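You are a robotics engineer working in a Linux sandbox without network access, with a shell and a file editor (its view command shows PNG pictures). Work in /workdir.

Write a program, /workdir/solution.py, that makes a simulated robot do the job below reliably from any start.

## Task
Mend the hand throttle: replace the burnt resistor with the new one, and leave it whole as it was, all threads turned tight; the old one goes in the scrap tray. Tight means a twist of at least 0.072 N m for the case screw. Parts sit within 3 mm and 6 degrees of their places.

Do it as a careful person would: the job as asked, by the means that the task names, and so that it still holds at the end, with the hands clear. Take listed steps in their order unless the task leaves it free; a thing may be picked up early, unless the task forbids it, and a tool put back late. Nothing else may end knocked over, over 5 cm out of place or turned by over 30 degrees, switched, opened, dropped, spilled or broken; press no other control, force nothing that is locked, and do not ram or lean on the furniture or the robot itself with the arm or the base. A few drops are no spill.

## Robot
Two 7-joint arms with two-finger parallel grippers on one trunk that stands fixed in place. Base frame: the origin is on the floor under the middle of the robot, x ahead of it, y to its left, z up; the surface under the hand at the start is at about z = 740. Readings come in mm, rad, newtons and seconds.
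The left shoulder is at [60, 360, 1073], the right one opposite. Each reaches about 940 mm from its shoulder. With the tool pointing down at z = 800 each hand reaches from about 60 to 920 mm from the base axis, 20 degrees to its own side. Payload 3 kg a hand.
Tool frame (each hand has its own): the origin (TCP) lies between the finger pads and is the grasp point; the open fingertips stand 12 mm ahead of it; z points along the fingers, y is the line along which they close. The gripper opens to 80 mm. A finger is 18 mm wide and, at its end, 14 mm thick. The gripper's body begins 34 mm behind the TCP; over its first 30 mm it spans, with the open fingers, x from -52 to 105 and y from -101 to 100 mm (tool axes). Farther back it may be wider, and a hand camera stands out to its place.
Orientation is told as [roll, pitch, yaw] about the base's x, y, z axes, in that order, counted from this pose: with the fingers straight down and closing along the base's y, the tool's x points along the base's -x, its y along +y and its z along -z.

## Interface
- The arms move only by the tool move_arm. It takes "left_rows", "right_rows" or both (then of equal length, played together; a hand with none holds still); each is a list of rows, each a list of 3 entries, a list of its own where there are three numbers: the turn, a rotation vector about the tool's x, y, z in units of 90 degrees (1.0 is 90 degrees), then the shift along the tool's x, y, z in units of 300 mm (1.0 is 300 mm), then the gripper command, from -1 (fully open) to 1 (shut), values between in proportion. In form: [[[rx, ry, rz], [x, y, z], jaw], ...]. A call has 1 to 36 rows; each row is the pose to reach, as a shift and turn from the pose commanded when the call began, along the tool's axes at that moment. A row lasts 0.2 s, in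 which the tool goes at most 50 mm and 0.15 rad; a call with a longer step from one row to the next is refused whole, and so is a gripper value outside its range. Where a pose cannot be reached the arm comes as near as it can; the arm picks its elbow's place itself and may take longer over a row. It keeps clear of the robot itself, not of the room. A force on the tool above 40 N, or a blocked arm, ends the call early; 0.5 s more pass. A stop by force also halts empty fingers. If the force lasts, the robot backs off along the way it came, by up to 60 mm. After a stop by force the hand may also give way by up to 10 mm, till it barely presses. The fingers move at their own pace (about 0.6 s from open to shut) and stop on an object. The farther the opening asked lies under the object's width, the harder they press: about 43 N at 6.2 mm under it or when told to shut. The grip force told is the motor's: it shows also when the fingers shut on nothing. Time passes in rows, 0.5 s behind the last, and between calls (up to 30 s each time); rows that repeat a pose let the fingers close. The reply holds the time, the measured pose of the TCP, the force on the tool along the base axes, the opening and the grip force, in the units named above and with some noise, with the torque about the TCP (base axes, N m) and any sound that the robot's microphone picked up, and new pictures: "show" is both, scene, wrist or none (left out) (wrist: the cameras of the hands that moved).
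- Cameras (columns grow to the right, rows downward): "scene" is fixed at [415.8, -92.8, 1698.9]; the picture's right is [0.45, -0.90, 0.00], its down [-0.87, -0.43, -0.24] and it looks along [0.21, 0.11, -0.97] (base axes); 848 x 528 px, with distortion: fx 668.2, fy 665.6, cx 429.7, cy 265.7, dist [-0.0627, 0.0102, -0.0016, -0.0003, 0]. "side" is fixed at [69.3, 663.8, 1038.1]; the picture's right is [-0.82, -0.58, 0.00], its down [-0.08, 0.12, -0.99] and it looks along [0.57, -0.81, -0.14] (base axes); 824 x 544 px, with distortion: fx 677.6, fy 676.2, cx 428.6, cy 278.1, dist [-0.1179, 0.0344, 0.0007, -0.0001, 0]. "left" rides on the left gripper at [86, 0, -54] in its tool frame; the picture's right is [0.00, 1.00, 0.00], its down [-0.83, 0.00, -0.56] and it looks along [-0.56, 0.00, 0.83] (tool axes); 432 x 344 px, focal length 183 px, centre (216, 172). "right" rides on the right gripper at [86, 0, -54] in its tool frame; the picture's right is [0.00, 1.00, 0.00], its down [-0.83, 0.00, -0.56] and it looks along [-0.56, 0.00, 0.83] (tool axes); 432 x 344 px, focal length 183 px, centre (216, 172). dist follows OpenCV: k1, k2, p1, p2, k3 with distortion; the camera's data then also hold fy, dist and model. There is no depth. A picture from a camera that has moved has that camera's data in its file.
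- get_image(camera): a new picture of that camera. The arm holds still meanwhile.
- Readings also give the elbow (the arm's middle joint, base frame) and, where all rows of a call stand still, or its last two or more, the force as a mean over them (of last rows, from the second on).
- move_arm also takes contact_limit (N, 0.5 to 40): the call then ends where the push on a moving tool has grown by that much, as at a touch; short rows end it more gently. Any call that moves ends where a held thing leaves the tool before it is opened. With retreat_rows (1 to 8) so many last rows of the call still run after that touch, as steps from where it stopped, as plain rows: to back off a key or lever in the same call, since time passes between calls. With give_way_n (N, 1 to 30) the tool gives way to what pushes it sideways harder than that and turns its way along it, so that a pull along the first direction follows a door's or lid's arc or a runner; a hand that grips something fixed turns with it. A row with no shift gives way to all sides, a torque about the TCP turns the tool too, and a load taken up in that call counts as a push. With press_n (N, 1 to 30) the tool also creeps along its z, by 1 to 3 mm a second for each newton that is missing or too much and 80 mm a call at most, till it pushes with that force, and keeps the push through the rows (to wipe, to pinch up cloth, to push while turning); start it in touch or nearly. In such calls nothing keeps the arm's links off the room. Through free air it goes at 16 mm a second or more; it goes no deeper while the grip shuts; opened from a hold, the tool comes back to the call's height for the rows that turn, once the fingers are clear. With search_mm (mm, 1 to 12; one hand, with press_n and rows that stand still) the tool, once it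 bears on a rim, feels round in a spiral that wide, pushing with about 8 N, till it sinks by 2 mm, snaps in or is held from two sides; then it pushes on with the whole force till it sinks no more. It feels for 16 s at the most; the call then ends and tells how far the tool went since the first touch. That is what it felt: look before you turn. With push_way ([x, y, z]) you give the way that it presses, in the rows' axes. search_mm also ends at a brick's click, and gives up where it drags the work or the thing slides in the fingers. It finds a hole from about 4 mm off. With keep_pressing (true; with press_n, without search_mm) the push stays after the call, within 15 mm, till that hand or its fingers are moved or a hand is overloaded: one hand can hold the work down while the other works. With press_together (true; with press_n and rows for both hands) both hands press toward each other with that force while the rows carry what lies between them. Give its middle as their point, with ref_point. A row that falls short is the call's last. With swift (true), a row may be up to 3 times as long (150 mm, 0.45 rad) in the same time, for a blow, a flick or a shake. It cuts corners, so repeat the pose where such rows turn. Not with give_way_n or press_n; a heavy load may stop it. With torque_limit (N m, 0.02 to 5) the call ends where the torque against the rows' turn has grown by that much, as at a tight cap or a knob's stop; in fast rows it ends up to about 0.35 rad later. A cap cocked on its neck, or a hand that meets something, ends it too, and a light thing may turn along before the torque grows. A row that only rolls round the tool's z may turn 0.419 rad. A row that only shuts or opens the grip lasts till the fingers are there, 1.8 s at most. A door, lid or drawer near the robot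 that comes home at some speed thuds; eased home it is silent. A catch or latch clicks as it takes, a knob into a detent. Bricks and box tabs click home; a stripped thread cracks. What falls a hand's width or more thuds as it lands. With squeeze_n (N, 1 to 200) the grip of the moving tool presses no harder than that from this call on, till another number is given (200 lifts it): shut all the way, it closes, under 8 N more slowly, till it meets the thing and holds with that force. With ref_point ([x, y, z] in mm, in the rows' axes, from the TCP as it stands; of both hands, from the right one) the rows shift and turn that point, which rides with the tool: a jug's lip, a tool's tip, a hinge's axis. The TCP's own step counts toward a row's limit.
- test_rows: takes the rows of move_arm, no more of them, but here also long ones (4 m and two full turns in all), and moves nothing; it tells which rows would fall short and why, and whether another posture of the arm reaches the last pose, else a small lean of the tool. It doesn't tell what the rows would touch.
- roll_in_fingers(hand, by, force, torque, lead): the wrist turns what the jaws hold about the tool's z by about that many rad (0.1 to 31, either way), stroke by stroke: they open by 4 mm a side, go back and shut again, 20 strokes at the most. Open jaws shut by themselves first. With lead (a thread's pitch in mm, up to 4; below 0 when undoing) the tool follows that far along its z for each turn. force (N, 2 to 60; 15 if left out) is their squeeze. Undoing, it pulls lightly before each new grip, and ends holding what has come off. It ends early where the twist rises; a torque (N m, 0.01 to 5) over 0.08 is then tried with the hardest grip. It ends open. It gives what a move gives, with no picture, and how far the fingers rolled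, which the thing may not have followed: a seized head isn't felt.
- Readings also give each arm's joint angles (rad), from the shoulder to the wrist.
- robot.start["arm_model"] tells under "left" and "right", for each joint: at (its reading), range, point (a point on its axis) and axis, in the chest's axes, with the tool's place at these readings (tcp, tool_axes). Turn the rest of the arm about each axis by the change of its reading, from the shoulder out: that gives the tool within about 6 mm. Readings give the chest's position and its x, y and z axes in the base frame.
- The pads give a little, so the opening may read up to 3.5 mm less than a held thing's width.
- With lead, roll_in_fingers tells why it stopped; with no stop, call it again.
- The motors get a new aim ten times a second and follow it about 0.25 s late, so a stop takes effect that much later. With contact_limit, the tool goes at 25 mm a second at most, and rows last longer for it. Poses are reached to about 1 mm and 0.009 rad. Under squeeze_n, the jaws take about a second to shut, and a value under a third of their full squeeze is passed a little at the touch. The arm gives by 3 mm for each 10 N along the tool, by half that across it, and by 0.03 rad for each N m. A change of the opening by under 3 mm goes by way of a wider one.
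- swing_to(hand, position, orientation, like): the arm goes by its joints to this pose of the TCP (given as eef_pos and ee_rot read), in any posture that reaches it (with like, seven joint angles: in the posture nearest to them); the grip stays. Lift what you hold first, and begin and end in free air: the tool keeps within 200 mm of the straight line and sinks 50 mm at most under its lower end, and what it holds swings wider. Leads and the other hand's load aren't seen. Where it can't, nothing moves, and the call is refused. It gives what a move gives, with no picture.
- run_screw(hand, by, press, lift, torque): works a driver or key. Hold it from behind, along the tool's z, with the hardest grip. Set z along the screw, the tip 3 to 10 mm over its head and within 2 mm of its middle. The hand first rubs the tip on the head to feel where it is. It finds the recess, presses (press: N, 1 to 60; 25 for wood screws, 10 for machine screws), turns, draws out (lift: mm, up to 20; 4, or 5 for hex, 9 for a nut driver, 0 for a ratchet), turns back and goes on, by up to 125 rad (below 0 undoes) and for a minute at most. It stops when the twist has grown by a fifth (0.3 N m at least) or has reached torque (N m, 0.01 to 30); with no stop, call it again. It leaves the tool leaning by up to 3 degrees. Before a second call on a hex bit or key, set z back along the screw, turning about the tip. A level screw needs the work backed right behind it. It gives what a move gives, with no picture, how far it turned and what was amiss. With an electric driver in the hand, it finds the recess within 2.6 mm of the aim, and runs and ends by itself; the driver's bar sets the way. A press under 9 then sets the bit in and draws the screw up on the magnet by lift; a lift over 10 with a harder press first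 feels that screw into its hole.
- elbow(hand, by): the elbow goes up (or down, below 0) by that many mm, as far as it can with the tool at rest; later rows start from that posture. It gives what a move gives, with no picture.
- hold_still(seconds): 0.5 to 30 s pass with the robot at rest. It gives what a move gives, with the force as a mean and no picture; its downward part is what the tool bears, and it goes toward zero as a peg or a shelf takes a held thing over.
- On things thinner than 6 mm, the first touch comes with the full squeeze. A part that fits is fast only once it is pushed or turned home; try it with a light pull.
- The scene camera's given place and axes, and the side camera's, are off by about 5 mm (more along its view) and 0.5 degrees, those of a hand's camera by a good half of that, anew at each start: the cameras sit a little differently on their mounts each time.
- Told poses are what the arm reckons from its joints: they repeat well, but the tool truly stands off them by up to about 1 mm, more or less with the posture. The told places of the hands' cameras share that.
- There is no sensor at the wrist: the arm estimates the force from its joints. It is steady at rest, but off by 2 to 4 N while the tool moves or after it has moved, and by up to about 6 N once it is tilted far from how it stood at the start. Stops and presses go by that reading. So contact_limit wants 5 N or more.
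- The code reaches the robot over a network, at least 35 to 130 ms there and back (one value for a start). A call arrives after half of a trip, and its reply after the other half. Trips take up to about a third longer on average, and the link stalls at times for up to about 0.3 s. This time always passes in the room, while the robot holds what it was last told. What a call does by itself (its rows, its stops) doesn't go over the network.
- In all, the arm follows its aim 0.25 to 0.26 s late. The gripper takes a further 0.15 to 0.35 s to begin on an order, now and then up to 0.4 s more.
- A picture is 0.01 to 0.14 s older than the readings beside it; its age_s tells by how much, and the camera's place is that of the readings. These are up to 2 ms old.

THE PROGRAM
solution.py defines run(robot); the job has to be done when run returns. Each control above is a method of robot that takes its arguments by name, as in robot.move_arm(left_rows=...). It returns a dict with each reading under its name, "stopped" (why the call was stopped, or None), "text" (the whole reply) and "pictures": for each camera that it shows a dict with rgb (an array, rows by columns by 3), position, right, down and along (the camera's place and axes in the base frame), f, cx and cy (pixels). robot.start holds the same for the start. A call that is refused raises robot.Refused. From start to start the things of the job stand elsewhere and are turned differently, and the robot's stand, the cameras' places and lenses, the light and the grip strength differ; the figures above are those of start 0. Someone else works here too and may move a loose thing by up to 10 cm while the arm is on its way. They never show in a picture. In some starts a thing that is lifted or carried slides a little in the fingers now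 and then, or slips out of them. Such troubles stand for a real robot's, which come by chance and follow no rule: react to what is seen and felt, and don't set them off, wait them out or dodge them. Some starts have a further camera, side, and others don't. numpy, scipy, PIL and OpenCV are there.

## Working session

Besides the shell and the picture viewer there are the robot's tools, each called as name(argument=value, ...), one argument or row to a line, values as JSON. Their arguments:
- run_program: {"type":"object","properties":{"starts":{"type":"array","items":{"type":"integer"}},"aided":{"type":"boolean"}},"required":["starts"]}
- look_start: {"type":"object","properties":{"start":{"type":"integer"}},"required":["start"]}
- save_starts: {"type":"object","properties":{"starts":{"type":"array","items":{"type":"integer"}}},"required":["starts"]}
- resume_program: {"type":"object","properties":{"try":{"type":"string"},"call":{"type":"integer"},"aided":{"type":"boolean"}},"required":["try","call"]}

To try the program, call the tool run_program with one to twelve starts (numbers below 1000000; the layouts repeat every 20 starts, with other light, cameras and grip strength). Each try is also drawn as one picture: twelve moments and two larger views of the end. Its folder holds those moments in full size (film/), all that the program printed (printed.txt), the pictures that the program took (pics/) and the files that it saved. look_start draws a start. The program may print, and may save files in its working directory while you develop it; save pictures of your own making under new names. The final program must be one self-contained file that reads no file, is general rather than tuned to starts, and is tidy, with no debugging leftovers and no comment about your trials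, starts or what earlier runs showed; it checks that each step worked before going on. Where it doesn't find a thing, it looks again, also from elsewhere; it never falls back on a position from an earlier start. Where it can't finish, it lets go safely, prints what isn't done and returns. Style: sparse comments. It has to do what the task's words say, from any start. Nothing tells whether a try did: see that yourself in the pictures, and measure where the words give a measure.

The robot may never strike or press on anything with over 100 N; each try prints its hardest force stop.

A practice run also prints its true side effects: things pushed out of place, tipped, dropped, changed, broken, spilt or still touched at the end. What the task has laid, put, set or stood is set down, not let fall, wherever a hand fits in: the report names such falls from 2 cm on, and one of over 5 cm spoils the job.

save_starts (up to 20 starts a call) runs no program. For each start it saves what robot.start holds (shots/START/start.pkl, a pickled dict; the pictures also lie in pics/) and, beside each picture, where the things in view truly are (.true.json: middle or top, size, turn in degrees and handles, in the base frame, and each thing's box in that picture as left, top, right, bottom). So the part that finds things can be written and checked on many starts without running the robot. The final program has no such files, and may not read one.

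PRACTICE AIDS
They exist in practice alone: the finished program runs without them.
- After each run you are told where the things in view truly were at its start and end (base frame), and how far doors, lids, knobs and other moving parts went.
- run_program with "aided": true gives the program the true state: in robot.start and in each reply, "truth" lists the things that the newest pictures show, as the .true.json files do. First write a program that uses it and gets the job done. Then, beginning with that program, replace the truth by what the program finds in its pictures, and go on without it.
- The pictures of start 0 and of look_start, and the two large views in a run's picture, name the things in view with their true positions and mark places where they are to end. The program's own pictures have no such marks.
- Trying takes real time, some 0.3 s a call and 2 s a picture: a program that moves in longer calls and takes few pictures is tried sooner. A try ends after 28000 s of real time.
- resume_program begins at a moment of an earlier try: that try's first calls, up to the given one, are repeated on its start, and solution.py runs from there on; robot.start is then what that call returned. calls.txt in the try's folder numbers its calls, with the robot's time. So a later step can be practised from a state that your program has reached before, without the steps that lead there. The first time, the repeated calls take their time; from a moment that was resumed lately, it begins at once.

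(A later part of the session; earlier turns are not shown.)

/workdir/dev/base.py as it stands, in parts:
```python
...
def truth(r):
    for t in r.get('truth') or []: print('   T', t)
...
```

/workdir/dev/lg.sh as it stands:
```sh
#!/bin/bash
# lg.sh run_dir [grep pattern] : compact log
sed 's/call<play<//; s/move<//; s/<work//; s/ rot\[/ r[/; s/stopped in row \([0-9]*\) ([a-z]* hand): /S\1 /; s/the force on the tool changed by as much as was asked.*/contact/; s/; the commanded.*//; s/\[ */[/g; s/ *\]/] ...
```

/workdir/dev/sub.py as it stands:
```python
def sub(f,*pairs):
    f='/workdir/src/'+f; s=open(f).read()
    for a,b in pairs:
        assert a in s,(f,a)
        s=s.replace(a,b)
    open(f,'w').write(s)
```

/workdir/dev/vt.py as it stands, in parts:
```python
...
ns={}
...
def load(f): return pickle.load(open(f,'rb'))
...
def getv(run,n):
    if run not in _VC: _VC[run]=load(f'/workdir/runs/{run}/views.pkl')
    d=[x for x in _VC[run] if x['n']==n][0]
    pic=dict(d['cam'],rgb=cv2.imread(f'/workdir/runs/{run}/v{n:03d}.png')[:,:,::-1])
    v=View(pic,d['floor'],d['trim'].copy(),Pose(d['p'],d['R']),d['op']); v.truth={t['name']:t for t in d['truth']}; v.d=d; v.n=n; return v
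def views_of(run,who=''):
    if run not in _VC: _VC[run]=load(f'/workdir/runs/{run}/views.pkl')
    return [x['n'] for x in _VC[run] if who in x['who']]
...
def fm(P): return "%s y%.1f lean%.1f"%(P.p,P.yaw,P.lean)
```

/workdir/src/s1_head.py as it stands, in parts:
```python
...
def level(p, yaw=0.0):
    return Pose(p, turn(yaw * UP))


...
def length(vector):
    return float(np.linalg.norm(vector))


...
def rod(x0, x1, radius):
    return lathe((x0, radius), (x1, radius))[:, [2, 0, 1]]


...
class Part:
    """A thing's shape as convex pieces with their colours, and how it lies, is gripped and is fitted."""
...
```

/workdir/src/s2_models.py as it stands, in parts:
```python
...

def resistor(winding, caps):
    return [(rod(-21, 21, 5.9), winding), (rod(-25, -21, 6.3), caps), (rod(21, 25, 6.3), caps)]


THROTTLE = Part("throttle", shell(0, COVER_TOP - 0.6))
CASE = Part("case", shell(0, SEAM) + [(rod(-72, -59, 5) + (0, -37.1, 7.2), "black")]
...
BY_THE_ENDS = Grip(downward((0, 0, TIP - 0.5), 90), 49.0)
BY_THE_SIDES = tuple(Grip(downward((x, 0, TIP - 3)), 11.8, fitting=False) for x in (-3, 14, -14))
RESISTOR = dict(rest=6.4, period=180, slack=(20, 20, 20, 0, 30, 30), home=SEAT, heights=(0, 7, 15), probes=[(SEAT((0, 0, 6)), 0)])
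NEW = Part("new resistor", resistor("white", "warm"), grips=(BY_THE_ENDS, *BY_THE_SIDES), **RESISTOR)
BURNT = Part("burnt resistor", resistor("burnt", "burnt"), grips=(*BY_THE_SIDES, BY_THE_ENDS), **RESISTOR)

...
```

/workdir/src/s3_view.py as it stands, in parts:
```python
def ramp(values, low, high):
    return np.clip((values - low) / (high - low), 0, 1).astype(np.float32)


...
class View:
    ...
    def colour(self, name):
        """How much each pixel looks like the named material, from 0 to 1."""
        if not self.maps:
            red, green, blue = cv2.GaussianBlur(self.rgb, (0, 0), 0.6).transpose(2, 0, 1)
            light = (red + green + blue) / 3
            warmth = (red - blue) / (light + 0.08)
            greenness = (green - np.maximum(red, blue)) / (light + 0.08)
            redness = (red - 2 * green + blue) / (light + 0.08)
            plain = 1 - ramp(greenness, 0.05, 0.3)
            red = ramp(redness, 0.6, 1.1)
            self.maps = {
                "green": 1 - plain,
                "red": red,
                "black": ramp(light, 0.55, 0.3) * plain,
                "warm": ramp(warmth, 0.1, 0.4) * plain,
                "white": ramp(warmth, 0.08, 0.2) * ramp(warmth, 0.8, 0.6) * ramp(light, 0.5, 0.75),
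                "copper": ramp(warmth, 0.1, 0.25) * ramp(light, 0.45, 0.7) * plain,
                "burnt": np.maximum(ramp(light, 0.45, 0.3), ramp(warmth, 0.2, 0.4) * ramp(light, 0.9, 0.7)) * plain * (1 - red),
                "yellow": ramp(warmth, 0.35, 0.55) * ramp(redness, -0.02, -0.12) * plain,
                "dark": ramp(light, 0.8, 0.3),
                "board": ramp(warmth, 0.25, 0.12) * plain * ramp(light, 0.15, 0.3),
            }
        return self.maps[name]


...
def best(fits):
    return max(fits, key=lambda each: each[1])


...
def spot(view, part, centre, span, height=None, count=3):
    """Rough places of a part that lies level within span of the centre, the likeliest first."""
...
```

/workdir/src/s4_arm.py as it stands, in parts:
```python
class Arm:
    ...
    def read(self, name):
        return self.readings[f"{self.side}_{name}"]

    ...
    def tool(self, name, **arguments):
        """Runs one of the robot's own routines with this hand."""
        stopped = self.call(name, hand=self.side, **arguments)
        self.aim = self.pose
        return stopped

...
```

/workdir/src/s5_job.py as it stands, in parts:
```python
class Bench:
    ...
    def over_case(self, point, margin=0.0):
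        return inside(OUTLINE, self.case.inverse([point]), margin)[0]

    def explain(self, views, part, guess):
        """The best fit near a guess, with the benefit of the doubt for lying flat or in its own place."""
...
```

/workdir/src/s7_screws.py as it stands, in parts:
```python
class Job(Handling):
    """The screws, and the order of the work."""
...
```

View /workdir/m0.png

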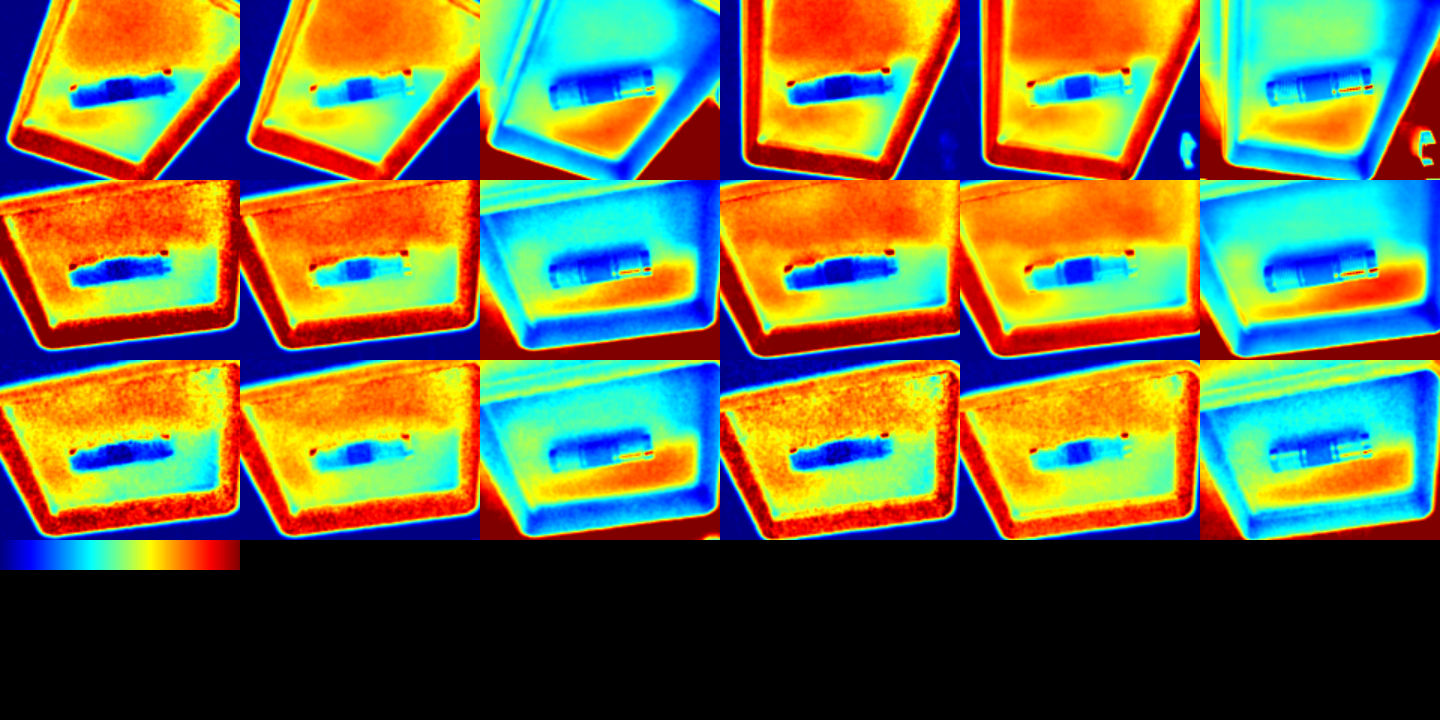

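```bash
cd /workdir && python3 - <<'E'
exec(open('/workdir/dev/sub.py').read())
sub('s3_view.py',('''            red = ramp(redness, 0.6, 1.1)
''',''),('"red": red,','"red": ramp(redness, 0.6, 1.1),'),
('''"burnt": np.maximum(ramp(light, 0.45, 0.3), ramp(warmth, 0.2, 0.4) * ramp(light, 0.9, 0.7)) * plain * (1 - red),''',
 '''"burnt": np.maximum(ramp(light, 0.45, 0.3), ramp(warmth, 0.2, 0.4) * ramp(light, 0.9, 0.7))
                * plain * ramp(redness, 0.6, 0.3),'''))
E
cat > dev/t22.py <<'E'
exec(open('/workdir/dev/vt.py').read())
import re
st=load('/workdir/shots/0/start.pkl')
class R:
    start=st; Refused=Exception
j=Job(R())
def case_of(run,n):
    last=None
    for l in open(f'/workdir/runs/{run}/log.txt'):
        m=re.match(r"  FIT see_case\S* \['(case|throttle)'\] \[(\d+)\] \[(.*?)\] r\S+ p\S+ y(\S+) m(\S+)",l)
        if m and int(m[2])<n and float(m[5])>.5: last=level([float(x) for x in m[3].split()],float(m[4]))
    return last
if __name__=='__main__':
  ims=[];L=[]
  for s in (0,1,2,3,4,5,6,7,8,9,17,19):
    run=f'019_start{s}'; ns=[n for n in views_of(run,'look_at<measure<locate<bring')]
    seen=set()
    for a,b in zip(ns[::2],ns[1::2]):
        vs=[getv(run,a),getv(run,b)]; v=vs[1]; t=v.truth.get('burnt resistor'); j.case=case_of(run,a)
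        aim=v.tool((15,0,0))
        near=[k for k,x in v.truth.items() if 'centre' in x and length((np.array(x['centre'])-aim)[:2])<25 and 'board' not in k and 'screw'!=k[-5:]]
        cv=v.truth.get('throttle cover'); tg=v.truth.get('wiper trigger')
        if 'throttle cover' in near or not tg or j.over_case(np.array(tg['centre'])): continue
        key=tuple(near)
        if key in seen: continue
        seen.add(key)
        g=level((*aim[:2],(13.6 if j.over_case(aim) else 10.4 if 'scrap tray' in near else 6.4)),t['yaw'] if 'burnt resistor' in near else 0)
        P,m=j.explain(vs,BURNT,g); m0=m
        if m<.8:
            roughs=[r for h in BURNT.heights for r,_ in spot(v,BURNT,g.p,150,BURNT.rest+h,2)]
            P,m=best([(P,m)]+[j.explain(vs,BURNT,r) for r in roughs])
        print(s,a,near,'%.2f %.2f'%(m0,m),fm(P),t and (t['centre'],t['yaw']))
E
python3 dev/t22.py
```

```text
0 164 ['wiper trigger'] 0.29 0.83 [612.42  75.24  13.6 ] y89.2 lean0.0 ([612.0, 75.0, 760.0], -90.0)
0 177 ['burnt resistor'] 0.75 0.75 [610.95  76.02  13.6 ] y89.3 lean0.0 ([612.0, 75.0, 760.0], -90.0)
0 199 ['burnt resistor', 'scrap tray'] 0.62 0.62 [ 594.53 -167.9    10.45] y-89.3 lean0.2 ([595.0, -168.0, 757.0], -90.0)
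0 222 ['stubby screwdriver'] 0.33 0.34 [542.88 361.74   6.4 ] y89.6 lean0.0 ([595.0, -168.0, 757.0], -90.0)
0 237 [] 0.10 0.47 [ 913.37 -224.69    6.4 ] y8.5 lean0.0 ([595.0, -168.0, 757.0], -90.0)
1 160 ['wiper trigger'] 0.29 0.83 [661.57  25.09  13.6 ] y89.6 lean0.0 ([662.0, 27.0, 760.0], -90.0)
1 173 ['burnt resistor'] 0.64 0.64 [660.26  25.92  13.6 ] y90.5 lean0.0 ([662.0, 27.0, 760.0], -90.0)
1 195 ['burnt resistor', 'scrap tray'] 0.59 0.62 [ 603.88 -208.1    11.33] y91.3 lean0.9 ([606.0, -212.0, 757.0], -90.0)
1 209 [] 0.10 0.43 [ 759.05 -281.01   -2.18] y90.3 lean2.1 ([606.0, -212.0, 757.0], -90.0)
1 218 ['stubby screwdriver'] 0.35 0.35 [609.31 293.06   6.4 ] y-2.4 lean0.0 None
2 164 ['wiper trigger'] 0.32 0.78 [609.08  75.71  13.6 ] y90.0 lean0.0 ([610.0, 75.0, 760.0], -90.0)
2 177 ['burnt resistor'] 0.61 0.61 [608.44  75.63  13.6 ] y90.1 lean0.0 ([610.0, 75.0, 760.0], -90.0)
2 199 ['burnt resistor', 'scrap tray'] 0.72 0.74 [ 527.33 -210.52   10.77] y90.5 lean0.3 ([529.0, -211.0, 757.0], -89.0)
2 222 ['stubby screwdriver'] 0.25 0.35 [541.05 362.21   6.4 ] y90.2 lean0.0 ([529.0, -211.0, 757.0], -89.0)
2 237 [] 0.49 0.49 [ 468.   -359.41    6.4 ] y0.7 lean0.0 ([529.0, -211.0, 757.0], -89.0)
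3 158 ['wiper trigger'] 0.31 0.71 [762.8   25.59  13.6 ] y88.6 lean0.0 ([762.0, 26.0, 760.0], -90.0)
3 172 ['burnt resistor'] 0.81 0.81 [762.87  25.98  13.6 ] y90.0 lean0.0 ([762.0, 26.0, 760.0], -90.0)
3 213 ['burnt resistor', 'scrap tray'] 0.72 0.72 [ 755.7  -212.77   11.4 ] y-89.9 lean0.2 ([755.0, -212.0, 756.0], -90.0)
3 217 [] 0.10 0.67 [ 756.67 -205.43    6.4 ] y89.8 lean0.0 ([755.0, -212.0, 756.0], -90.0)
3 240 ['stubby screwdriver'] 0.21 0.34 [693.46 311.98   6.4 ] y90.1 lean0.0 ([755.0, -212.0, 756.0], -90.0)
4 162 ['wiper trigger'] 0.35 0.66 [711.74  76.01  13.6 ] y89.6 lean0.0 ([712.0, 76.0, 760.0], -90.0)
4 175 ['burnt resistor'] 0.71 0.71 [711.88  76.14  13.6 ] y89.9 lean0.0 ([712.0, 76.0, 760.0], -90.0)
4 198 ['burnt resistor', 'scrap tray'] 0.59 0.61 [ 628.22 -211.61    9.93] y91.0 lean0.6 ([628.0, -211.0, 757.0], -90.0)
4 210 [] 0.10 0.69 [448.32 -62.91  32.87] y88.7 lean2.3 ([628.0, -211.0, 757.0], -90.0)
4 229 ['stubby screwdriver'] 0.29 0.33 [642.1 362.1   6.4] y89.9 lean0.0 ([628.0, -211.0, 757.0], -90.0)
5 158 ['wiper trigger'] 0.33 0.84 [711.07  23.84  13.6 ] y89.5 lean0.0 ([712.0, 24.0, 760.0], -90.0)
5 171 ['burnt resistor'] 0.76 0.76 [710.44  25.2   13.6 ] y89.6 lean0.0 ([712.0, 24.0, 760.0], -90.0)
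5 193 ['burnt resistor', 'scrap tray'] 0.77 0.77 [ 630.34 -260.81   11.03] y-90.4 lean0.6 ([631.0, -261.0, 757.0], -90.0)
5 216 ['stubby screwdriver'] 0.20 0.33 [641.87 312.23   6.4 ] y89.5 lean0.0 ([631.0, -261.0, 757.0], -90.0)
5 231 [] 0.42 0.43 [ 512.31 -410.35   -1.6 ] y0.2 lean0.4 ([631.0, -261.0, 757.0], -90.0)
6 162 ['wiper trigger'] 0.34 0.86 [811.7  -23.61  13.6 ] y90.0 lean0.0 ([812.0, -23.0, 760.0], -90.0)
6 174 ['throttle case'] 0.80 0.80 [811.61 -23.52  13.6 ] y89.7 lean0.0 ([812.0, -23.0, 760.0], -90.0)
6 197 ['burnt resistor', 'scrap tray'] 0.62 0.62 [ 726.35 -311.27   10.14] y-89.3 lean0.7 ([726.0, -311.0, 756.0], -90.0)
6 205 [] 0.10 0.76 [ 957.22 -369.19    6.4 ] y83.7 lean0.0 ([726.0, -311.0, 756.0], -90.0)
6 228 ['stubby screwdriver'] 0.31 0.34 [742.46 261.68   6.4 ] y89.5 lean0.0 ([726.0, -311.0, 756.0], -90.0)
7 160 ['wiper trigger'] 0.35 0.81 [712.94  75.35  13.6 ] y87.7 lean0.0 ([712.0, 75.0, 760.0], -91.0)
7 173 ['burnt resistor'] 0.58 0.60 [710.11  75.94  19.35] y89.1 lean1.0 ([712.0, 75.0, 760.0], -91.0)
7 211 ['burnt resistor', 'scrap tray'] 0.71 0.72 [ 629.85 -210.59   10.38] y89.5 lean2.4 ([630.0, -211.0, 757.0], -90.0)
7 215 [] 0.10 0.10 [ 586.04 -183.31    6.4 ] y0.0 lean0.0 ([630.0, -211.0, 757.0], -90.0)
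7 238 ['stubby screwdriver'] 0.32 0.33 [643.91 363.26   6.4 ] y89.2 lean0.0 ([630.0, -211.0, 757.0], -90.0)
8 158 ['wiper trigger'] 0.33 0.85 [761.12  76.13  13.6 ] y89.8 lean0.0 ([761.0, 76.0, 760.0], -90.0)
8 172 ['burnt resistor'] 0.75 0.75 [761.26  76.64  13.6 ] y90.4 lean0.0 ([761.0, 76.0, 760.0], -90.0)
8 213 ['burnt resistor', 'scrap tray'] 0.65 0.65 [ 680.79 -211.16   10.88] y-89.8 lean0.6 ([680.0, -211.0, 756.0], -90.0)
8 225 [] 0.35 0.35 [761.32  75.35  13.6 ] y89.7 lean0.0 ([680.0, -211.0, 756.0], -90.0)
8 240 ['stubby screwdriver'] 0.16 0.33 [692.18 361.91   6.4 ] y89.8 lean0.0 ([680.0, -211.0, 756.0], -90.0)
9 158 ['wiper trigger'] 0.33 0.39 [572.4   72.2   15.61] y162.3 lean13.7 ([712.0, 25.0, 760.0], -91.0)
9 171 ['burnt resistor'] 0.68 0.68 [712.93  24.29  13.6 ] y88.2 lean0.0 ([712.0, 25.0, 760.0], -91.0)
9 193 ['burnt resistor', 'scrap tray'] 0.67 0.67 [ 633.18 -261.32   10.88] y-91.2 lean0.3 ([632.0, -260.0, 757.0], -91.0)
9 207 [] 0.10 0.51 [ 808.73 -202.89    6.4 ] y90.1 lean0.0 ([632.0, -260.0, 757.0], -91.0)
9 220 ['stubby screwdriver'] 0.17 0.35 [643.69 312.59   6.4 ] y89.4 lean0.0 ([632.0, -260.0, 757.0], -91.0)
17 160 ['wiper trigger'] 0.37 0.92 [812.93  76.28  13.6 ] y89.3 lean0.0 ([813.0, 77.0, 760.0], -90.0)
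17 174 [] 0.88 0.88 [812.89  75.88  13.6 ] y90.0 lean0.0 ([813.0, 77.0, 760.0], -90.0)
17 197 ['burnt resistor'] 1.02 1.02 [648.75  85.8    6.4 ] y-89.7 lean0.0 ([648.0, 87.0, 753.0], -90.0)
17 215 ['burnt resistor', 'scrap tray'] 0.68 0.69 [ 727.93 -210.51    9.92] y91.7 lean2.2 ([727.0, -210.0, 756.0], -90.0)
17 238 ['stubby screwdriver'] 0.34 0.39 [759.78 362.18   6.4 ] y88.7 lean0.0 ([727.0, -210.0, 756.0], -90.0)
19 158 ['wiper trigger'] 0.36 0.66 [757.73 -19.92  19.01] y95.8 lean3.9 ([762.0, -23.0, 760.0], -89.0)
19 171 ['burnt resistor'] 0.64 0.64 [761.49 -24.46  13.6 ] y90.6 lean0.0 ([762.0, -23.0, 760.0], -89.0)
19 193 ['burnt resistor', 'scrap tray'] 0.58 0.58 [ 713.23 -248.45    6.4 ] y-86.2 lean0.0 ([711.0, -248.0, 756.0], -88.0)
19 205 [] 0.48 0.48 [761.05 -24.42  13.6 ] y90.3 lean0.0 ([711.0, -248.0, 756.0], -88.0)
19 228 ['stubby screwdriver'] 0.33 0.35 [692.55 262.12   6.4 ] y89.5 lean0.0 None
19 239 ['new resistor'] 0.10 0.61 [761.43 -24.29  13.6 ] y90.4 lean0.0 ([711.0, -248.0, 756.0], -88.0)
```

```bash
cd /workdir && cp -r src /tmp/src_a && python3 - <<'E'
exec(open('/workdir/dev/sub.py').read())
sub('s3_view.py',('''"burnt": np.maximum(ramp(light, 0.45, 0.3), ramp(warmth, 0.2, 0.4) * ramp(light, 0.9, 0.7))
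                * plain * ramp(redness, 0.6, 0.3),''','''"brown": ramp(warmth, 0.15, 0.35) * ramp(light, 1.0, 0.7) * plain,'''),
('''            plain = 1 - ramp(greenness, 0.05, 0.3)
''','''            plain = ramp(greenness, 0.3, 0.05) * ramp(redness, 0.6, 0.3)
'''),('"green": 1 - plain,','"green": ramp(greenness, 0.05, 0.3),'))
sub('s2_models.py',('''def resistor(winding, caps):
    return [(rod(-21, 21, 5.9), winding), (rod(-25, -21, 6.3), caps), (rod(21, 25, 6.3), caps)]


''',''),
('''NEW = Part("new resistor", resistor("white", "warm"), grips=(BY_THE_ENDS, *BY_THE_SIDES), **RESISTOR)
BURNT = Part("burnt resistor", resistor("burnt", "burnt"), grips=(*BY_THE_SIDES, BY_THE_ENDS), **RESISTOR)''',
'''NEW = Part("new resistor", [(rod(-21, 21, 5.9), "white"), (rod(-25, -21, 6.3), "warm"), (rod(21, 25, 6.3), "warm")],
           grips=(BY_THE_ENDS, *BY_THE_SIDES), **RESISTOR)
BURNT = Part("burnt resistor", [(rod(-25, -8, 6.1), "brown"), (rod(8, 25, 6.1), "brown"), (rod(-8, 8, 6.1), "black")],
             grips=(*BY_THE_SIDES, BY_THE_ENDS), **RESISTOR)'''))
E
python3 dev/t22.py | cut -c1-110
```

```text
0 164 ['wiper trigger'] 0.24 0.82 [612.42  75.24  13.6 ] y89.3 lean0.0 ([612.0, 75.0, 760.0], -90.0)
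0 177 ['burnt resistor'] 0.81 0.81 [610.95  76.02  13.6 ] y89.6 lean0.0 ([612.0, 75.0, 760.0], -90.0)
0 199 ['burnt resistor', 'scrap tray'] 0.73 0.73 [ 594.32 -167.85   10.48] y-89.3 lean0.3 ([595.0, -168.0, 757
0 222 ['stubby screwdriver'] 0.19 0.28 [543.09 361.84   6.4 ] y90.0 lean0.0 ([595.0, -168.0, 757.0], -90.0)
0 237 [] 0.10 0.10 [ 819.03 -237.17    6.4 ] y0.0 lean0.0 ([595.0, -168.0, 757.0], -90.0)
1 160 ['wiper trigger'] 0.25 0.80 [661.57  25.09  13.6 ] y89.9 lean0.0 ([662.0, 27.0, 760.0], -90.0)
1 173 ['burnt resistor'] 0.84 0.84 [660.26  25.92  13.6 ] y90.7 lean0.0 ([662.0, 27.0, 760.0], -90.0)
1 195 ['burnt resistor', 'scrap tray'] 0.67 0.67 [ 604.21 -212.58   10.64] y-88.4 lean1.4 ([606.0, -212.0, 757
1 209 [] 0.10 0.10 [ 809.07 -213.23    6.4 ] y0.0 lean0.0 ([606.0, -212.0, 757.0], -90.0)
1 218 ['stubby screwdriver'] 0.29 0.33 [609.37 293.67   6.4 ] y-3.2 lean0.0 None
2 164 ['wiper trigger'] 0.22 0.87 [609.08  75.71  13.6 ] y90.0 lean0.0 ([610.0, 75.0, 760.0], -90.0)
2 177 ['burnt resistor'] 0.82 0.82 [608.44  75.63  13.6 ] y90.5 lean0.0 ([610.0, 75.0, 760.0], -90.0)
2 199 ['burnt resistor', 'scrap tray'] 0.74 0.75 [ 527.09 -210.59   10.89] y90.5 lean0.3 ([529.0, -211.0, 757.
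2 222 ['stubby screwdriver'] 0.24 0.33 [577.05 362.53   6.4 ] y90.7 lean0.0 ([529.0, -211.0, 757.0], -89.0)
2 237 [] 0.34 0.34 [ 476.78 -360.43   -2.09] y0.4 lean0.8 ([529.0, -211.0, 757.0], -89.0)
3 158 ['wiper trigger'] 0.28 0.76 [762.8   25.59  13.6 ] y89.5 lean0.0 ([762.0, 26.0, 760.0], -90.0)
3 172 ['burnt resistor'] 0.91 0.91 [762.87  25.98  13.6 ] y90.2 lean0.0 ([762.0, 26.0, 760.0], -90.0)
3 213 ['burnt resistor', 'scrap tray'] 0.70 0.70 [ 755.41 -212.59   11.71] y-89.9 lean0.6 ([755.0, -212.0, 756
3 217 [] 0.10 0.65 [ 756.45 -205.33    6.4 ] y90.0 lean0.0 ([755.0, -212.0, 756.0], -90.0)
3 240 ['stubby screwdriver'] 0.24 0.43 [727.23 316.16  23.  ] y89.8 lean11.4 ([755.0, -212.0, 756.0], -90.0)
4 162 ['wiper trigger'] 0.28 0.72 [711.74  76.01  13.6 ] y89.8 lean0.0 ([712.0, 76.0, 760.0], -90.0)
4 175 ['burnt resistor'] 0.75 0.75 [711.88  76.14  13.6 ] y89.6 lean0.0 ([712.0, 76.0, 760.0], -90.0)
4 198 ['burnt resistor', 'scrap tray'] 0.65 0.66 [ 627.97 -211.57   10.07] y90.8 lean0.5 ([628.0, -211.0, 757.
4 210 [] 0.10 0.52 [464.57 -76.02   6.4 ] y90.1 lean0.0 ([628.0, -211.0, 757.0], -90.0)
4 229 ['stubby screwdriver'] 0.24 0.31 [657.88 345.14   6.4 ] y-7.9 lean0.0 ([628.0, -211.0, 757.0], -90.0)
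5 158 ['wiper trigger'] 0.27 0.86 [711.07  23.84  13.6 ] y89.8 lean0.0 ([712.0, 24.0, 760.0], -90.0)
5 171 ['burnt resistor'] 0.85 0.85 [710.44  25.2   13.6 ] y89.8 lean0.0 ([712.0, 24.0, 760.0], -90.0)
5 193 ['burnt resistor', 'scrap tray'] 0.77 0.77 [ 630.07 -260.65   11.26] y-90.5 lean1.1 ([631.0, -261.0, 757
5 216 ['stubby screwdriver'] 0.18 0.24 [679.26 317.6    6.4 ] y85.4 lean0.0 ([631.0, -261.0, 757.0], -90.0)
5 231 [] 0.35 0.35 [ 585.33 -410.01   -2.4 ] y0.4 lean0.7 ([631.0, -261.0, 757.0], -90.0)
6 162 ['wiper trigger'] 0.33 0.81 [811.7  -23.61  13.6 ] y90.1 lean0.0 ([812.0, -23.0, 760.0], -90.0)
6 174 ['throttle case'] 0.83 0.83 [811.61 -23.52  13.6 ] y89.5 lean0.0 ([812.0, -23.0, 760.0], -90.0)
6 197 ['burnt resistor', 'scrap tray'] 0.72 0.73 [ 726.09 -311.25   10.32] y90.4 lean0.4 ([726.0, -311.0, 756.
6 205 [] 0.10 0.10 [ 818.2  -278.45    6.4 ] y0.0 lean0.0 ([726.0, -311.0, 756.0], -90.0)
6 228 ['stubby screwdriver'] 0.21 0.37 [777.56 262.24   6.4 ] y92.1 lean0.0 ([726.0, -311.0, 756.0], -90.0)
7 160 ['wiper trigger'] 0.19 0.79 [712.94  75.35  13.6 ] y87.9 lean0.0 ([712.0, 75.0, 760.0], -91.0)
7 173 ['burnt resistor'] 0.63 0.63 [711.8   75.52  13.6 ] y88.8 lean0.0 ([712.0, 75.0, 760.0], -91.0)
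7 211 ['burnt resistor', 'scrap tray'] 0.81 0.81 [ 629.54 -210.41   10.85] y-90.5 lean1.7 ([630.0, -211.0, 757
7 215 [] 0.10 0.10 [ 586.04 -183.31    6.4 ] y0.0 lean0.0 ([630.0, -211.0, 757.0], -90.0)
7 238 ['stubby screwdriver'] 0.19 0.30 [678.67 368.52   6.4 ] y90.5 lean0.0 ([630.0, -211.0, 757.0], -90.0)
8 158 ['wiper trigger'] 0.26 0.93 [761.12  76.13  13.6 ] y89.9 lean0.0 ([761.0, 76.0, 760.0], -90.0)
8 172 ['burnt resistor'] 0.84 0.84 [761.26  76.64  13.6 ] y90.2 lean0.0 ([761.0, 76.0, 760.0], -90.0)
8 213 ['burnt resistor', 'scrap tray'] 0.70 0.70 [ 680.59 -211.2    10.92] y-90.2 lean0.6 ([680.0, -211.0, 756
8 225 [] 0.36 0.36 [761.32  75.35  13.6 ] y90.1 lean0.0 ([680.0, -211.0, 756.0], -90.0)
8 240 ['stubby screwdriver'] 0.16 0.34 [727.61 362.3    6.4 ] y92.0 lean0.0 ([680.0, -211.0, 756.0], -90.0)
9 158 ['wiper trigger'] 0.29 0.86 [712.33  24.31  13.6 ] y88.7 lean0.0 ([712.0, 25.0, 760.0], -91.0)
9 171 ['burnt resistor'] 0.79 0.79 [712.93  24.29  13.6 ] y88.6 lean0.0 ([712.0, 25.0, 760.0], -91.0)
9 193 ['burnt resistor', 'scrap tray'] 0.74 0.74 [ 632.88 -261.19   11.09] y-91.4 lean0.6 ([632.0, -260.0, 757
9 207 [] 0.10 0.41 [ 811.33 -222.61    1.38] y90.3 lean0.8 ([632.0, -260.0, 757.0], -91.0)
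9 220 ['stubby screwdriver'] 0.17 0.28 [646.75 312.94   6.4 ] y99.6 lean0.0 ([632.0, -260.0, 757.0], -91.0)
17 160 ['wiper trigger'] 0.23 0.91 [812.93  76.28  13.6 ] y89.5 lean0.0 ([813.0, 77.0, 760.0], -90.0)
17 174 [] 0.97 0.97 [812.89  75.88  13.6 ] y90.0 lean0.0 ([813.0, 77.0, 760.0], -90.0)
17 197 ['burnt resistor'] 1.03 1.03 [648.72  85.87   6.4 ] y-89.6 lean0.0 ([648.0, 87.0, 753.0], -90.0)
17 215 ['burnt resistor', 'scrap tray'] 0.73 0.74 [ 727.81 -210.36    9.83] y91.7 lean2.3 ([727.0, -210.0, 756
17 238 ['stubby screwdriver'] 0.24 0.36 [777.51 362.02   6.4 ] y90.6 lean0.0 ([727.0, -210.0, 756.0], -90.0)
19 158 ['wiper trigger'] 0.21 0.74 [757.85 -19.81  18.71] y93.8 lean2.4 ([762.0, -23.0, 760.0], -89.0)
19 171 ['burnt resistor'] 0.78 0.78 [761.49 -24.46  13.6 ] y90.9 lean0.0 ([762.0, -23.0, 760.0], -89.0)
19 193 ['burnt resistor', 'scrap tray'] 0.64 0.64 [ 711.76 -248.23    9.44] y-87.4 lean0.5 ([711.0, -248.0, 75
19 205 [] 0.42 0.42 [761.05 -24.42  13.6 ] y90.5 lean0.0 ([711.0, -248.0, 756.0], -88.0)
19 228 ['stubby screwdriver'] 0.29 0.36 [727.74 266.91  22.94] y88.3 lean19.2 None
19 239 ['new resistor'] 0.10 0.58 [761.43 -24.29  13.6 ] y90.6 lean0.0 ([711.0, -248.0, 756.0], -88.0)
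```

```bash
cd /workdir && for s in 0 1 2 3 4 5 6 7 8 9 17 19; do echo "== $s"; dev/lg.sh 019_start$s | grep -E "TROUBLE|has_slid True|left the tool|= (get_ready|undo_screws|take_cover_off|take_trigger_out|pick)" | cut -c1-150 | head -14 | tr '\n' '|' | sed 's/ = / /g; s/ #[0-9]*//g'; echo; python3 - <<E
import pickle,numpy as np
V=pickle.load(open('runs/019_start$s/views.pkl','rb'))
last={}
out=[]
for d in V:
    for t in d['truth']:
        if 'centre' not in t or t['name'] in('case screw',) or 'leaflet' in t['name']: continue
        c=np.array(t['centre']); k=t['name']
        if k in last and (np.linalg.norm(c-last[k][0])>2.5 or abs((t['yaw']-last[k][1]+180)%360-180)>3) and k!='stubby screwdriver': out.append(f"{d['n']} {k.split()[0] if 'res' in k else k.split()[-1]} {(c-last[k][0]).astype(int).tolist()} {t['yaw']-last[k][1]:.0f}"); last[k]=(c,t['yaw'])
        last.setdefault(k,(c,t['yaw']))
print('   moves:','; '.join(out))
E
done
```

```text
== 0
 get_ready t=62| undo_screws t=247| pick cover t=275| take_cover_off t=293| pick trigger t=329| take_trigger_out t=352| pick burnt resistor t=390| TROUBLE pinch the fingers did not close on what they should| TROUBLE pick the fingers did not close on what they should| TROUBLE bring the right arm was stopped: S16 the arm was blocked| TROUBLE scrap_burnt the right arm was stopped: S16 the arm was blocked|
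   moves: 114 cover [1, 1, 18] 0; 116 cover [10, 140, 0] 0; 123 cover [0, 0, -31] 0; 152 trigger [-87, 28, 29] 2; 154 trigger [-1, 0, -23] 0; 162 trigger [1, 0, -9] 0; 190 burnt [-17, -243, 24] 0; 197 burnt [1, 0, -27] 0; 197 tray [-5, 1, 0] 0; 283 trigger [1, -1, 0] -11; 293 trigger [-34, 38, 0] -1; 295 trigger [-6, 9, 0] 0
== 1
 get_ready t=60| undo_screws t=237| pick cover t=264| take_cover_off t=281| pick trigger t=314| take_trigger_out t=336| pick burnt resistor t=370| TROUBLE bring the burnt resistor was not found| TROUBLE scrap_burnt the burnt resistor was not found|
   moves: 111 cover [1, 0, 17] 1; 113 cover [10, 140, 1] 0; 120 cover [0, 1, -31] 0; 149 trigger [-88, 28, 28] 3; 151 trigger [0, 0, -23] 0; 158 trigger [1, 1, -8] 0; 186 burnt [-55, -237, 24] 0; 193 burnt [0, 0, -27] 0; 193 tray [-5, 0, 0] 0
== 2
 get_ready t=61| undo_screws t=245| pick cover t=273| take_cover_off t=291| pick trigger t=326| has_slid True t=327| take_trigger_out t=350| pick burnt resistor t=386| TROUBLE bring the burnt resistor was not found| TROUBLE scrap_burnt the burnt resistor was not found|
   moves: 113 cover [-1, 0, 18] 1; 115 cover [11, 140, 0] 0; 122 cover [0, -1, -31] 0; 151 trigger [-89, 28, 28] 3; 155 trigger [-1, -1, -24] -3; 162 trigger [0, 1, -7] 0; 190 burnt [-82, -287, 24] 0; 197 burnt [0, 1, -27] 1; 197 tray [-3, 1, 0] 0
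== 3
 get_ready t=60| undo_screws t=234| pick cover t=257| take_cover_off t=275| pick trigger t=312| take_trigger_out t=334| pick burnt resistor t=378| pick burnt resistor t=412| TROUBLE bring the burnt resistor was not found| TROUBLE scrap_burnt the burnt resistor was not found|
   moves: 95 trigger [1, 0, 0] -4; 109 cover [0, 1, 18] 0; 111 cover [11, 139, 0] 0; 118 cover [-1, 0, -31] -1; 147 trigger [-88, 30, 28] 4; 149 trigger [0, -1, -23] 0; 156 trigger [0, 1, -8] 0; 185 burnt [-51, -109, 23] 0; 193 burnt [0, 1, -30] 0; 204 burnt [44, -128, 30] 0; 211 burnt [1, -1, -27] 0
== 4
 get_ready t=61| undo_screws t=240| pick cover t=269| take_cover_off t=287| pick trigger t=322| has_slid True t=324| take_trigger_out t=346| pick burnt resistor t=385| TROUBLE bring the burnt resistor was not found| TROUBLE scrap_burnt the burnt resistor was not found|
   moves: 111 cover [1, 2, 18] 0; 113 cover [40, 148, -1] 30; 120 cover [1, 0, -30] -1; 149 trigger [-87, 30, 28] 3; 153 trigger [0, -1, -24] -3; 160 trigger [0, 0, -7] 0; 188 burnt [-82, -286, 23] 0; 196 burnt [-1, 0, -26] 0; 196 tray [-4, 0, 0] 0
== 5
 get_ready t=59| undo_screws t=233| pick cover t=255| take_cover_off t=272| pick trigger t=308| take_trigger_out t=332| pick burnt resistor t=368| TROUBLE pinch the fingers did not close on what they should| TROUBLE pick the fingers did not close on what they should| TROUBLE bring the burnt resistor was not found| TROUBLE scrap_burnt the burnt resistor was not found|
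   moves: 109 cover [1, 0, 18] 0; 111 cover [10, 139, -1] -1; 118 cover [1, 1, -30] 0; 147 trigger [-87, 27, 29] 1; 149 trigger [0, 1, -23] 0; 156 trigger [0, 0, -9] 0; 184 burnt [-83, -286, 23] 0; 191 burnt [3, 0, -26] 0; 191 tray [-5, 1, 0] 0; 275 trigger [1, -1, 0] -10
== 6
 get_ready t=65| undo_screws t=240| pick cover t=269| take_cover_off t=287| pick trigger t=324| has_slid True t=325| take_trigger_out t=347| pick burnt resistor t=379| TROUBLE choose_grip the burnt resistor is out of reach| TROUBLE bring the burnt resistor is out of reach| TROUBLE scrap_burnt the burnt resistor is out of reach|
   moves: 111 cover [1, 1, 18] 1; 113 cover [-60, 79, 0] 29; 120 cover [1, 0, -31] 0; 149 trigger [-8, -113, 29] 4; 151 trigger [-1, 1, -2] -4; 153 trigger [1, 0, -22] 0; 160 trigger [-1, 0, -8] 0; 187 burnt [-82, -286, 24] 0; 195 burnt [-3, 0, -28] 0; 195 tray [-7, 0, 0] 0
== 7
 get_ready t=61| undo_screws t=237| pick cover t=264| take_cover_off t=281| pick trigger t=313| take_trigger_out t=334| TROUBLE pinch the fingers did not close on what they should| TROUBLE pick the fingers did not close on what they should| pick burnt resistor t=398| TROUBLE bring the burnt resistor was not found| TROUBLE scrap_burnt the burnt resistor was not found|
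   moves: 111 cover [2, 3, 18] -2; 113 cover [19, 140, -1] 0; 120 cover [1, -1, -30] 0; 149 trigger [-87, 32, 28] -2; 151 trigger [1, -2, -22] 0; 158 trigger [0, 0, -9] 1; 202 burnt [-80, -286, 24] -1; 209 burnt [-1, 0, -27] 1; 209 tray [-3, 1, 0] 0
== 8
 get_ready t=61| undo_screws t=231| pick cover t=253| take_cover_off t=270| pick trigger t=303| take_trigger_out t=324| pick burnt resistor t=367| pick burnt resistor t=401| TROUBLE bring the burnt resistor was not found| TROUBLE scrap_burnt the burnt resistor was not found|
   moves: 109 cover [1, 1, 18] 0; 111 cover [9, 140, 0] 0; 118 cover [1, -1, -31] 0; 147 trigger [-87, 29, 28] 1; 149 trigger [0, -2, -22] 0; 156 trigger [0, 2, -9] 1; 185 burnt [-172, -99, 24] 0; 193 burnt [-2, 0, -32] 0; 204 burnt [92, -188, 30] 0; 211 burnt [1, 1, -26] 0
== 9
 get_ready t=60| undo_screws t=235| pick cover t=258| take_cover_off t=275| pick trigger t=310| take_trigger_out t=333| pick burnt resistor t=373| TROUBLE pinch the fingers did not close on what they should| TROUBLE pick the fingers did not close on what they should| TROUBLE bring the burnt resistor was not found| TROUBLE scrap_burnt the burnt resistor was not found|
   moves: 109 cover [2, 1, 18] -2; 111 cover [19, 140, 0] 0; 118 cover [0, 0, -31] 0; 147 trigger [-87, 30, 29] -1; 149 trigger [1, -1, -23] 0; 156 trigger [0, 0, -9] 0; 184 burnt [-80, -285, 24] -1; 191 burnt [1, 0, -27] 0; 191 tray [-3, 1, 0] 0; 239 trigger [1, -1, 0] -11
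== 17
 get_ready t=64| undo_screws t=234| pick cover t=256| take_cover_off t=273| pick trigger t=305| take_trigger_out t=327| pick burnt resistor t=366| pick burnt resistor t=399| TROUBLE measure the right arm was stopped: S14 the arm was blocked (forearm on something outside)| TROUBLE bring the right arm was stopped: S14 the arm was blocked (forearm on something outside)| TROUBLE scrap_burnt the right arm was stopped: S14 the arm was blocked (forearm on something outside)|
   moves: 96 burnt [2, 2, 0] 0; 96 case [2, 2, 0] 0; 110 cover [1, 2, 18] 0; 112 cover [10, 140, 0] 0; 119 cover [0, -1, -31] 0; 148 trigger [-87, 30, 28] 1; 150 trigger [1, -1, -23] 0; 158 trigger [0, 1, -8] 1; 187 burnt [-171, 10, 24] 0; 195 burnt [6, 0, -31] 0; 206 burnt [82, -297, 30] 0; 213 burnt [-3, 0, -27] 0
== 19
 get_ready t=62| undo_screws t=232| pick cover t=254| take_cover_off t=271| pick trigger t=306| take_trigger_out t=327| pick burnt resistor t=366| TROUBLE pinch the fingers did not close on what they should| TROUBLE pick the fingers did not close on what they should| TROUBLE pinch the fingers did not close on what they should| TROUBLE pick the fingers did not close on what they should| TROUBLE pinch the fingers did not close on what they should| TROUBLE pick the fingers did not close on what they should| TROUBLE pinch the fingers did not close on what they should|
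   moves: 64 trigger [1, -1, 0] -5; 109 cover [1, 0, 18] 1; 111 cover [9, 140, 0] 0; 118 cover [1, 0, -31] 0; 132 trigger [0, 1, 0] 6; 147 trigger [-89, 29, 28] 1; 149 trigger [0, -1, -22] 0; 156 trigger [1, 0, -9] 0; 184 burnt [-53, -224, 24] 0; 191 burnt [3, 1, -28] 2; 191 tray [-3, 1, 0] 0
```

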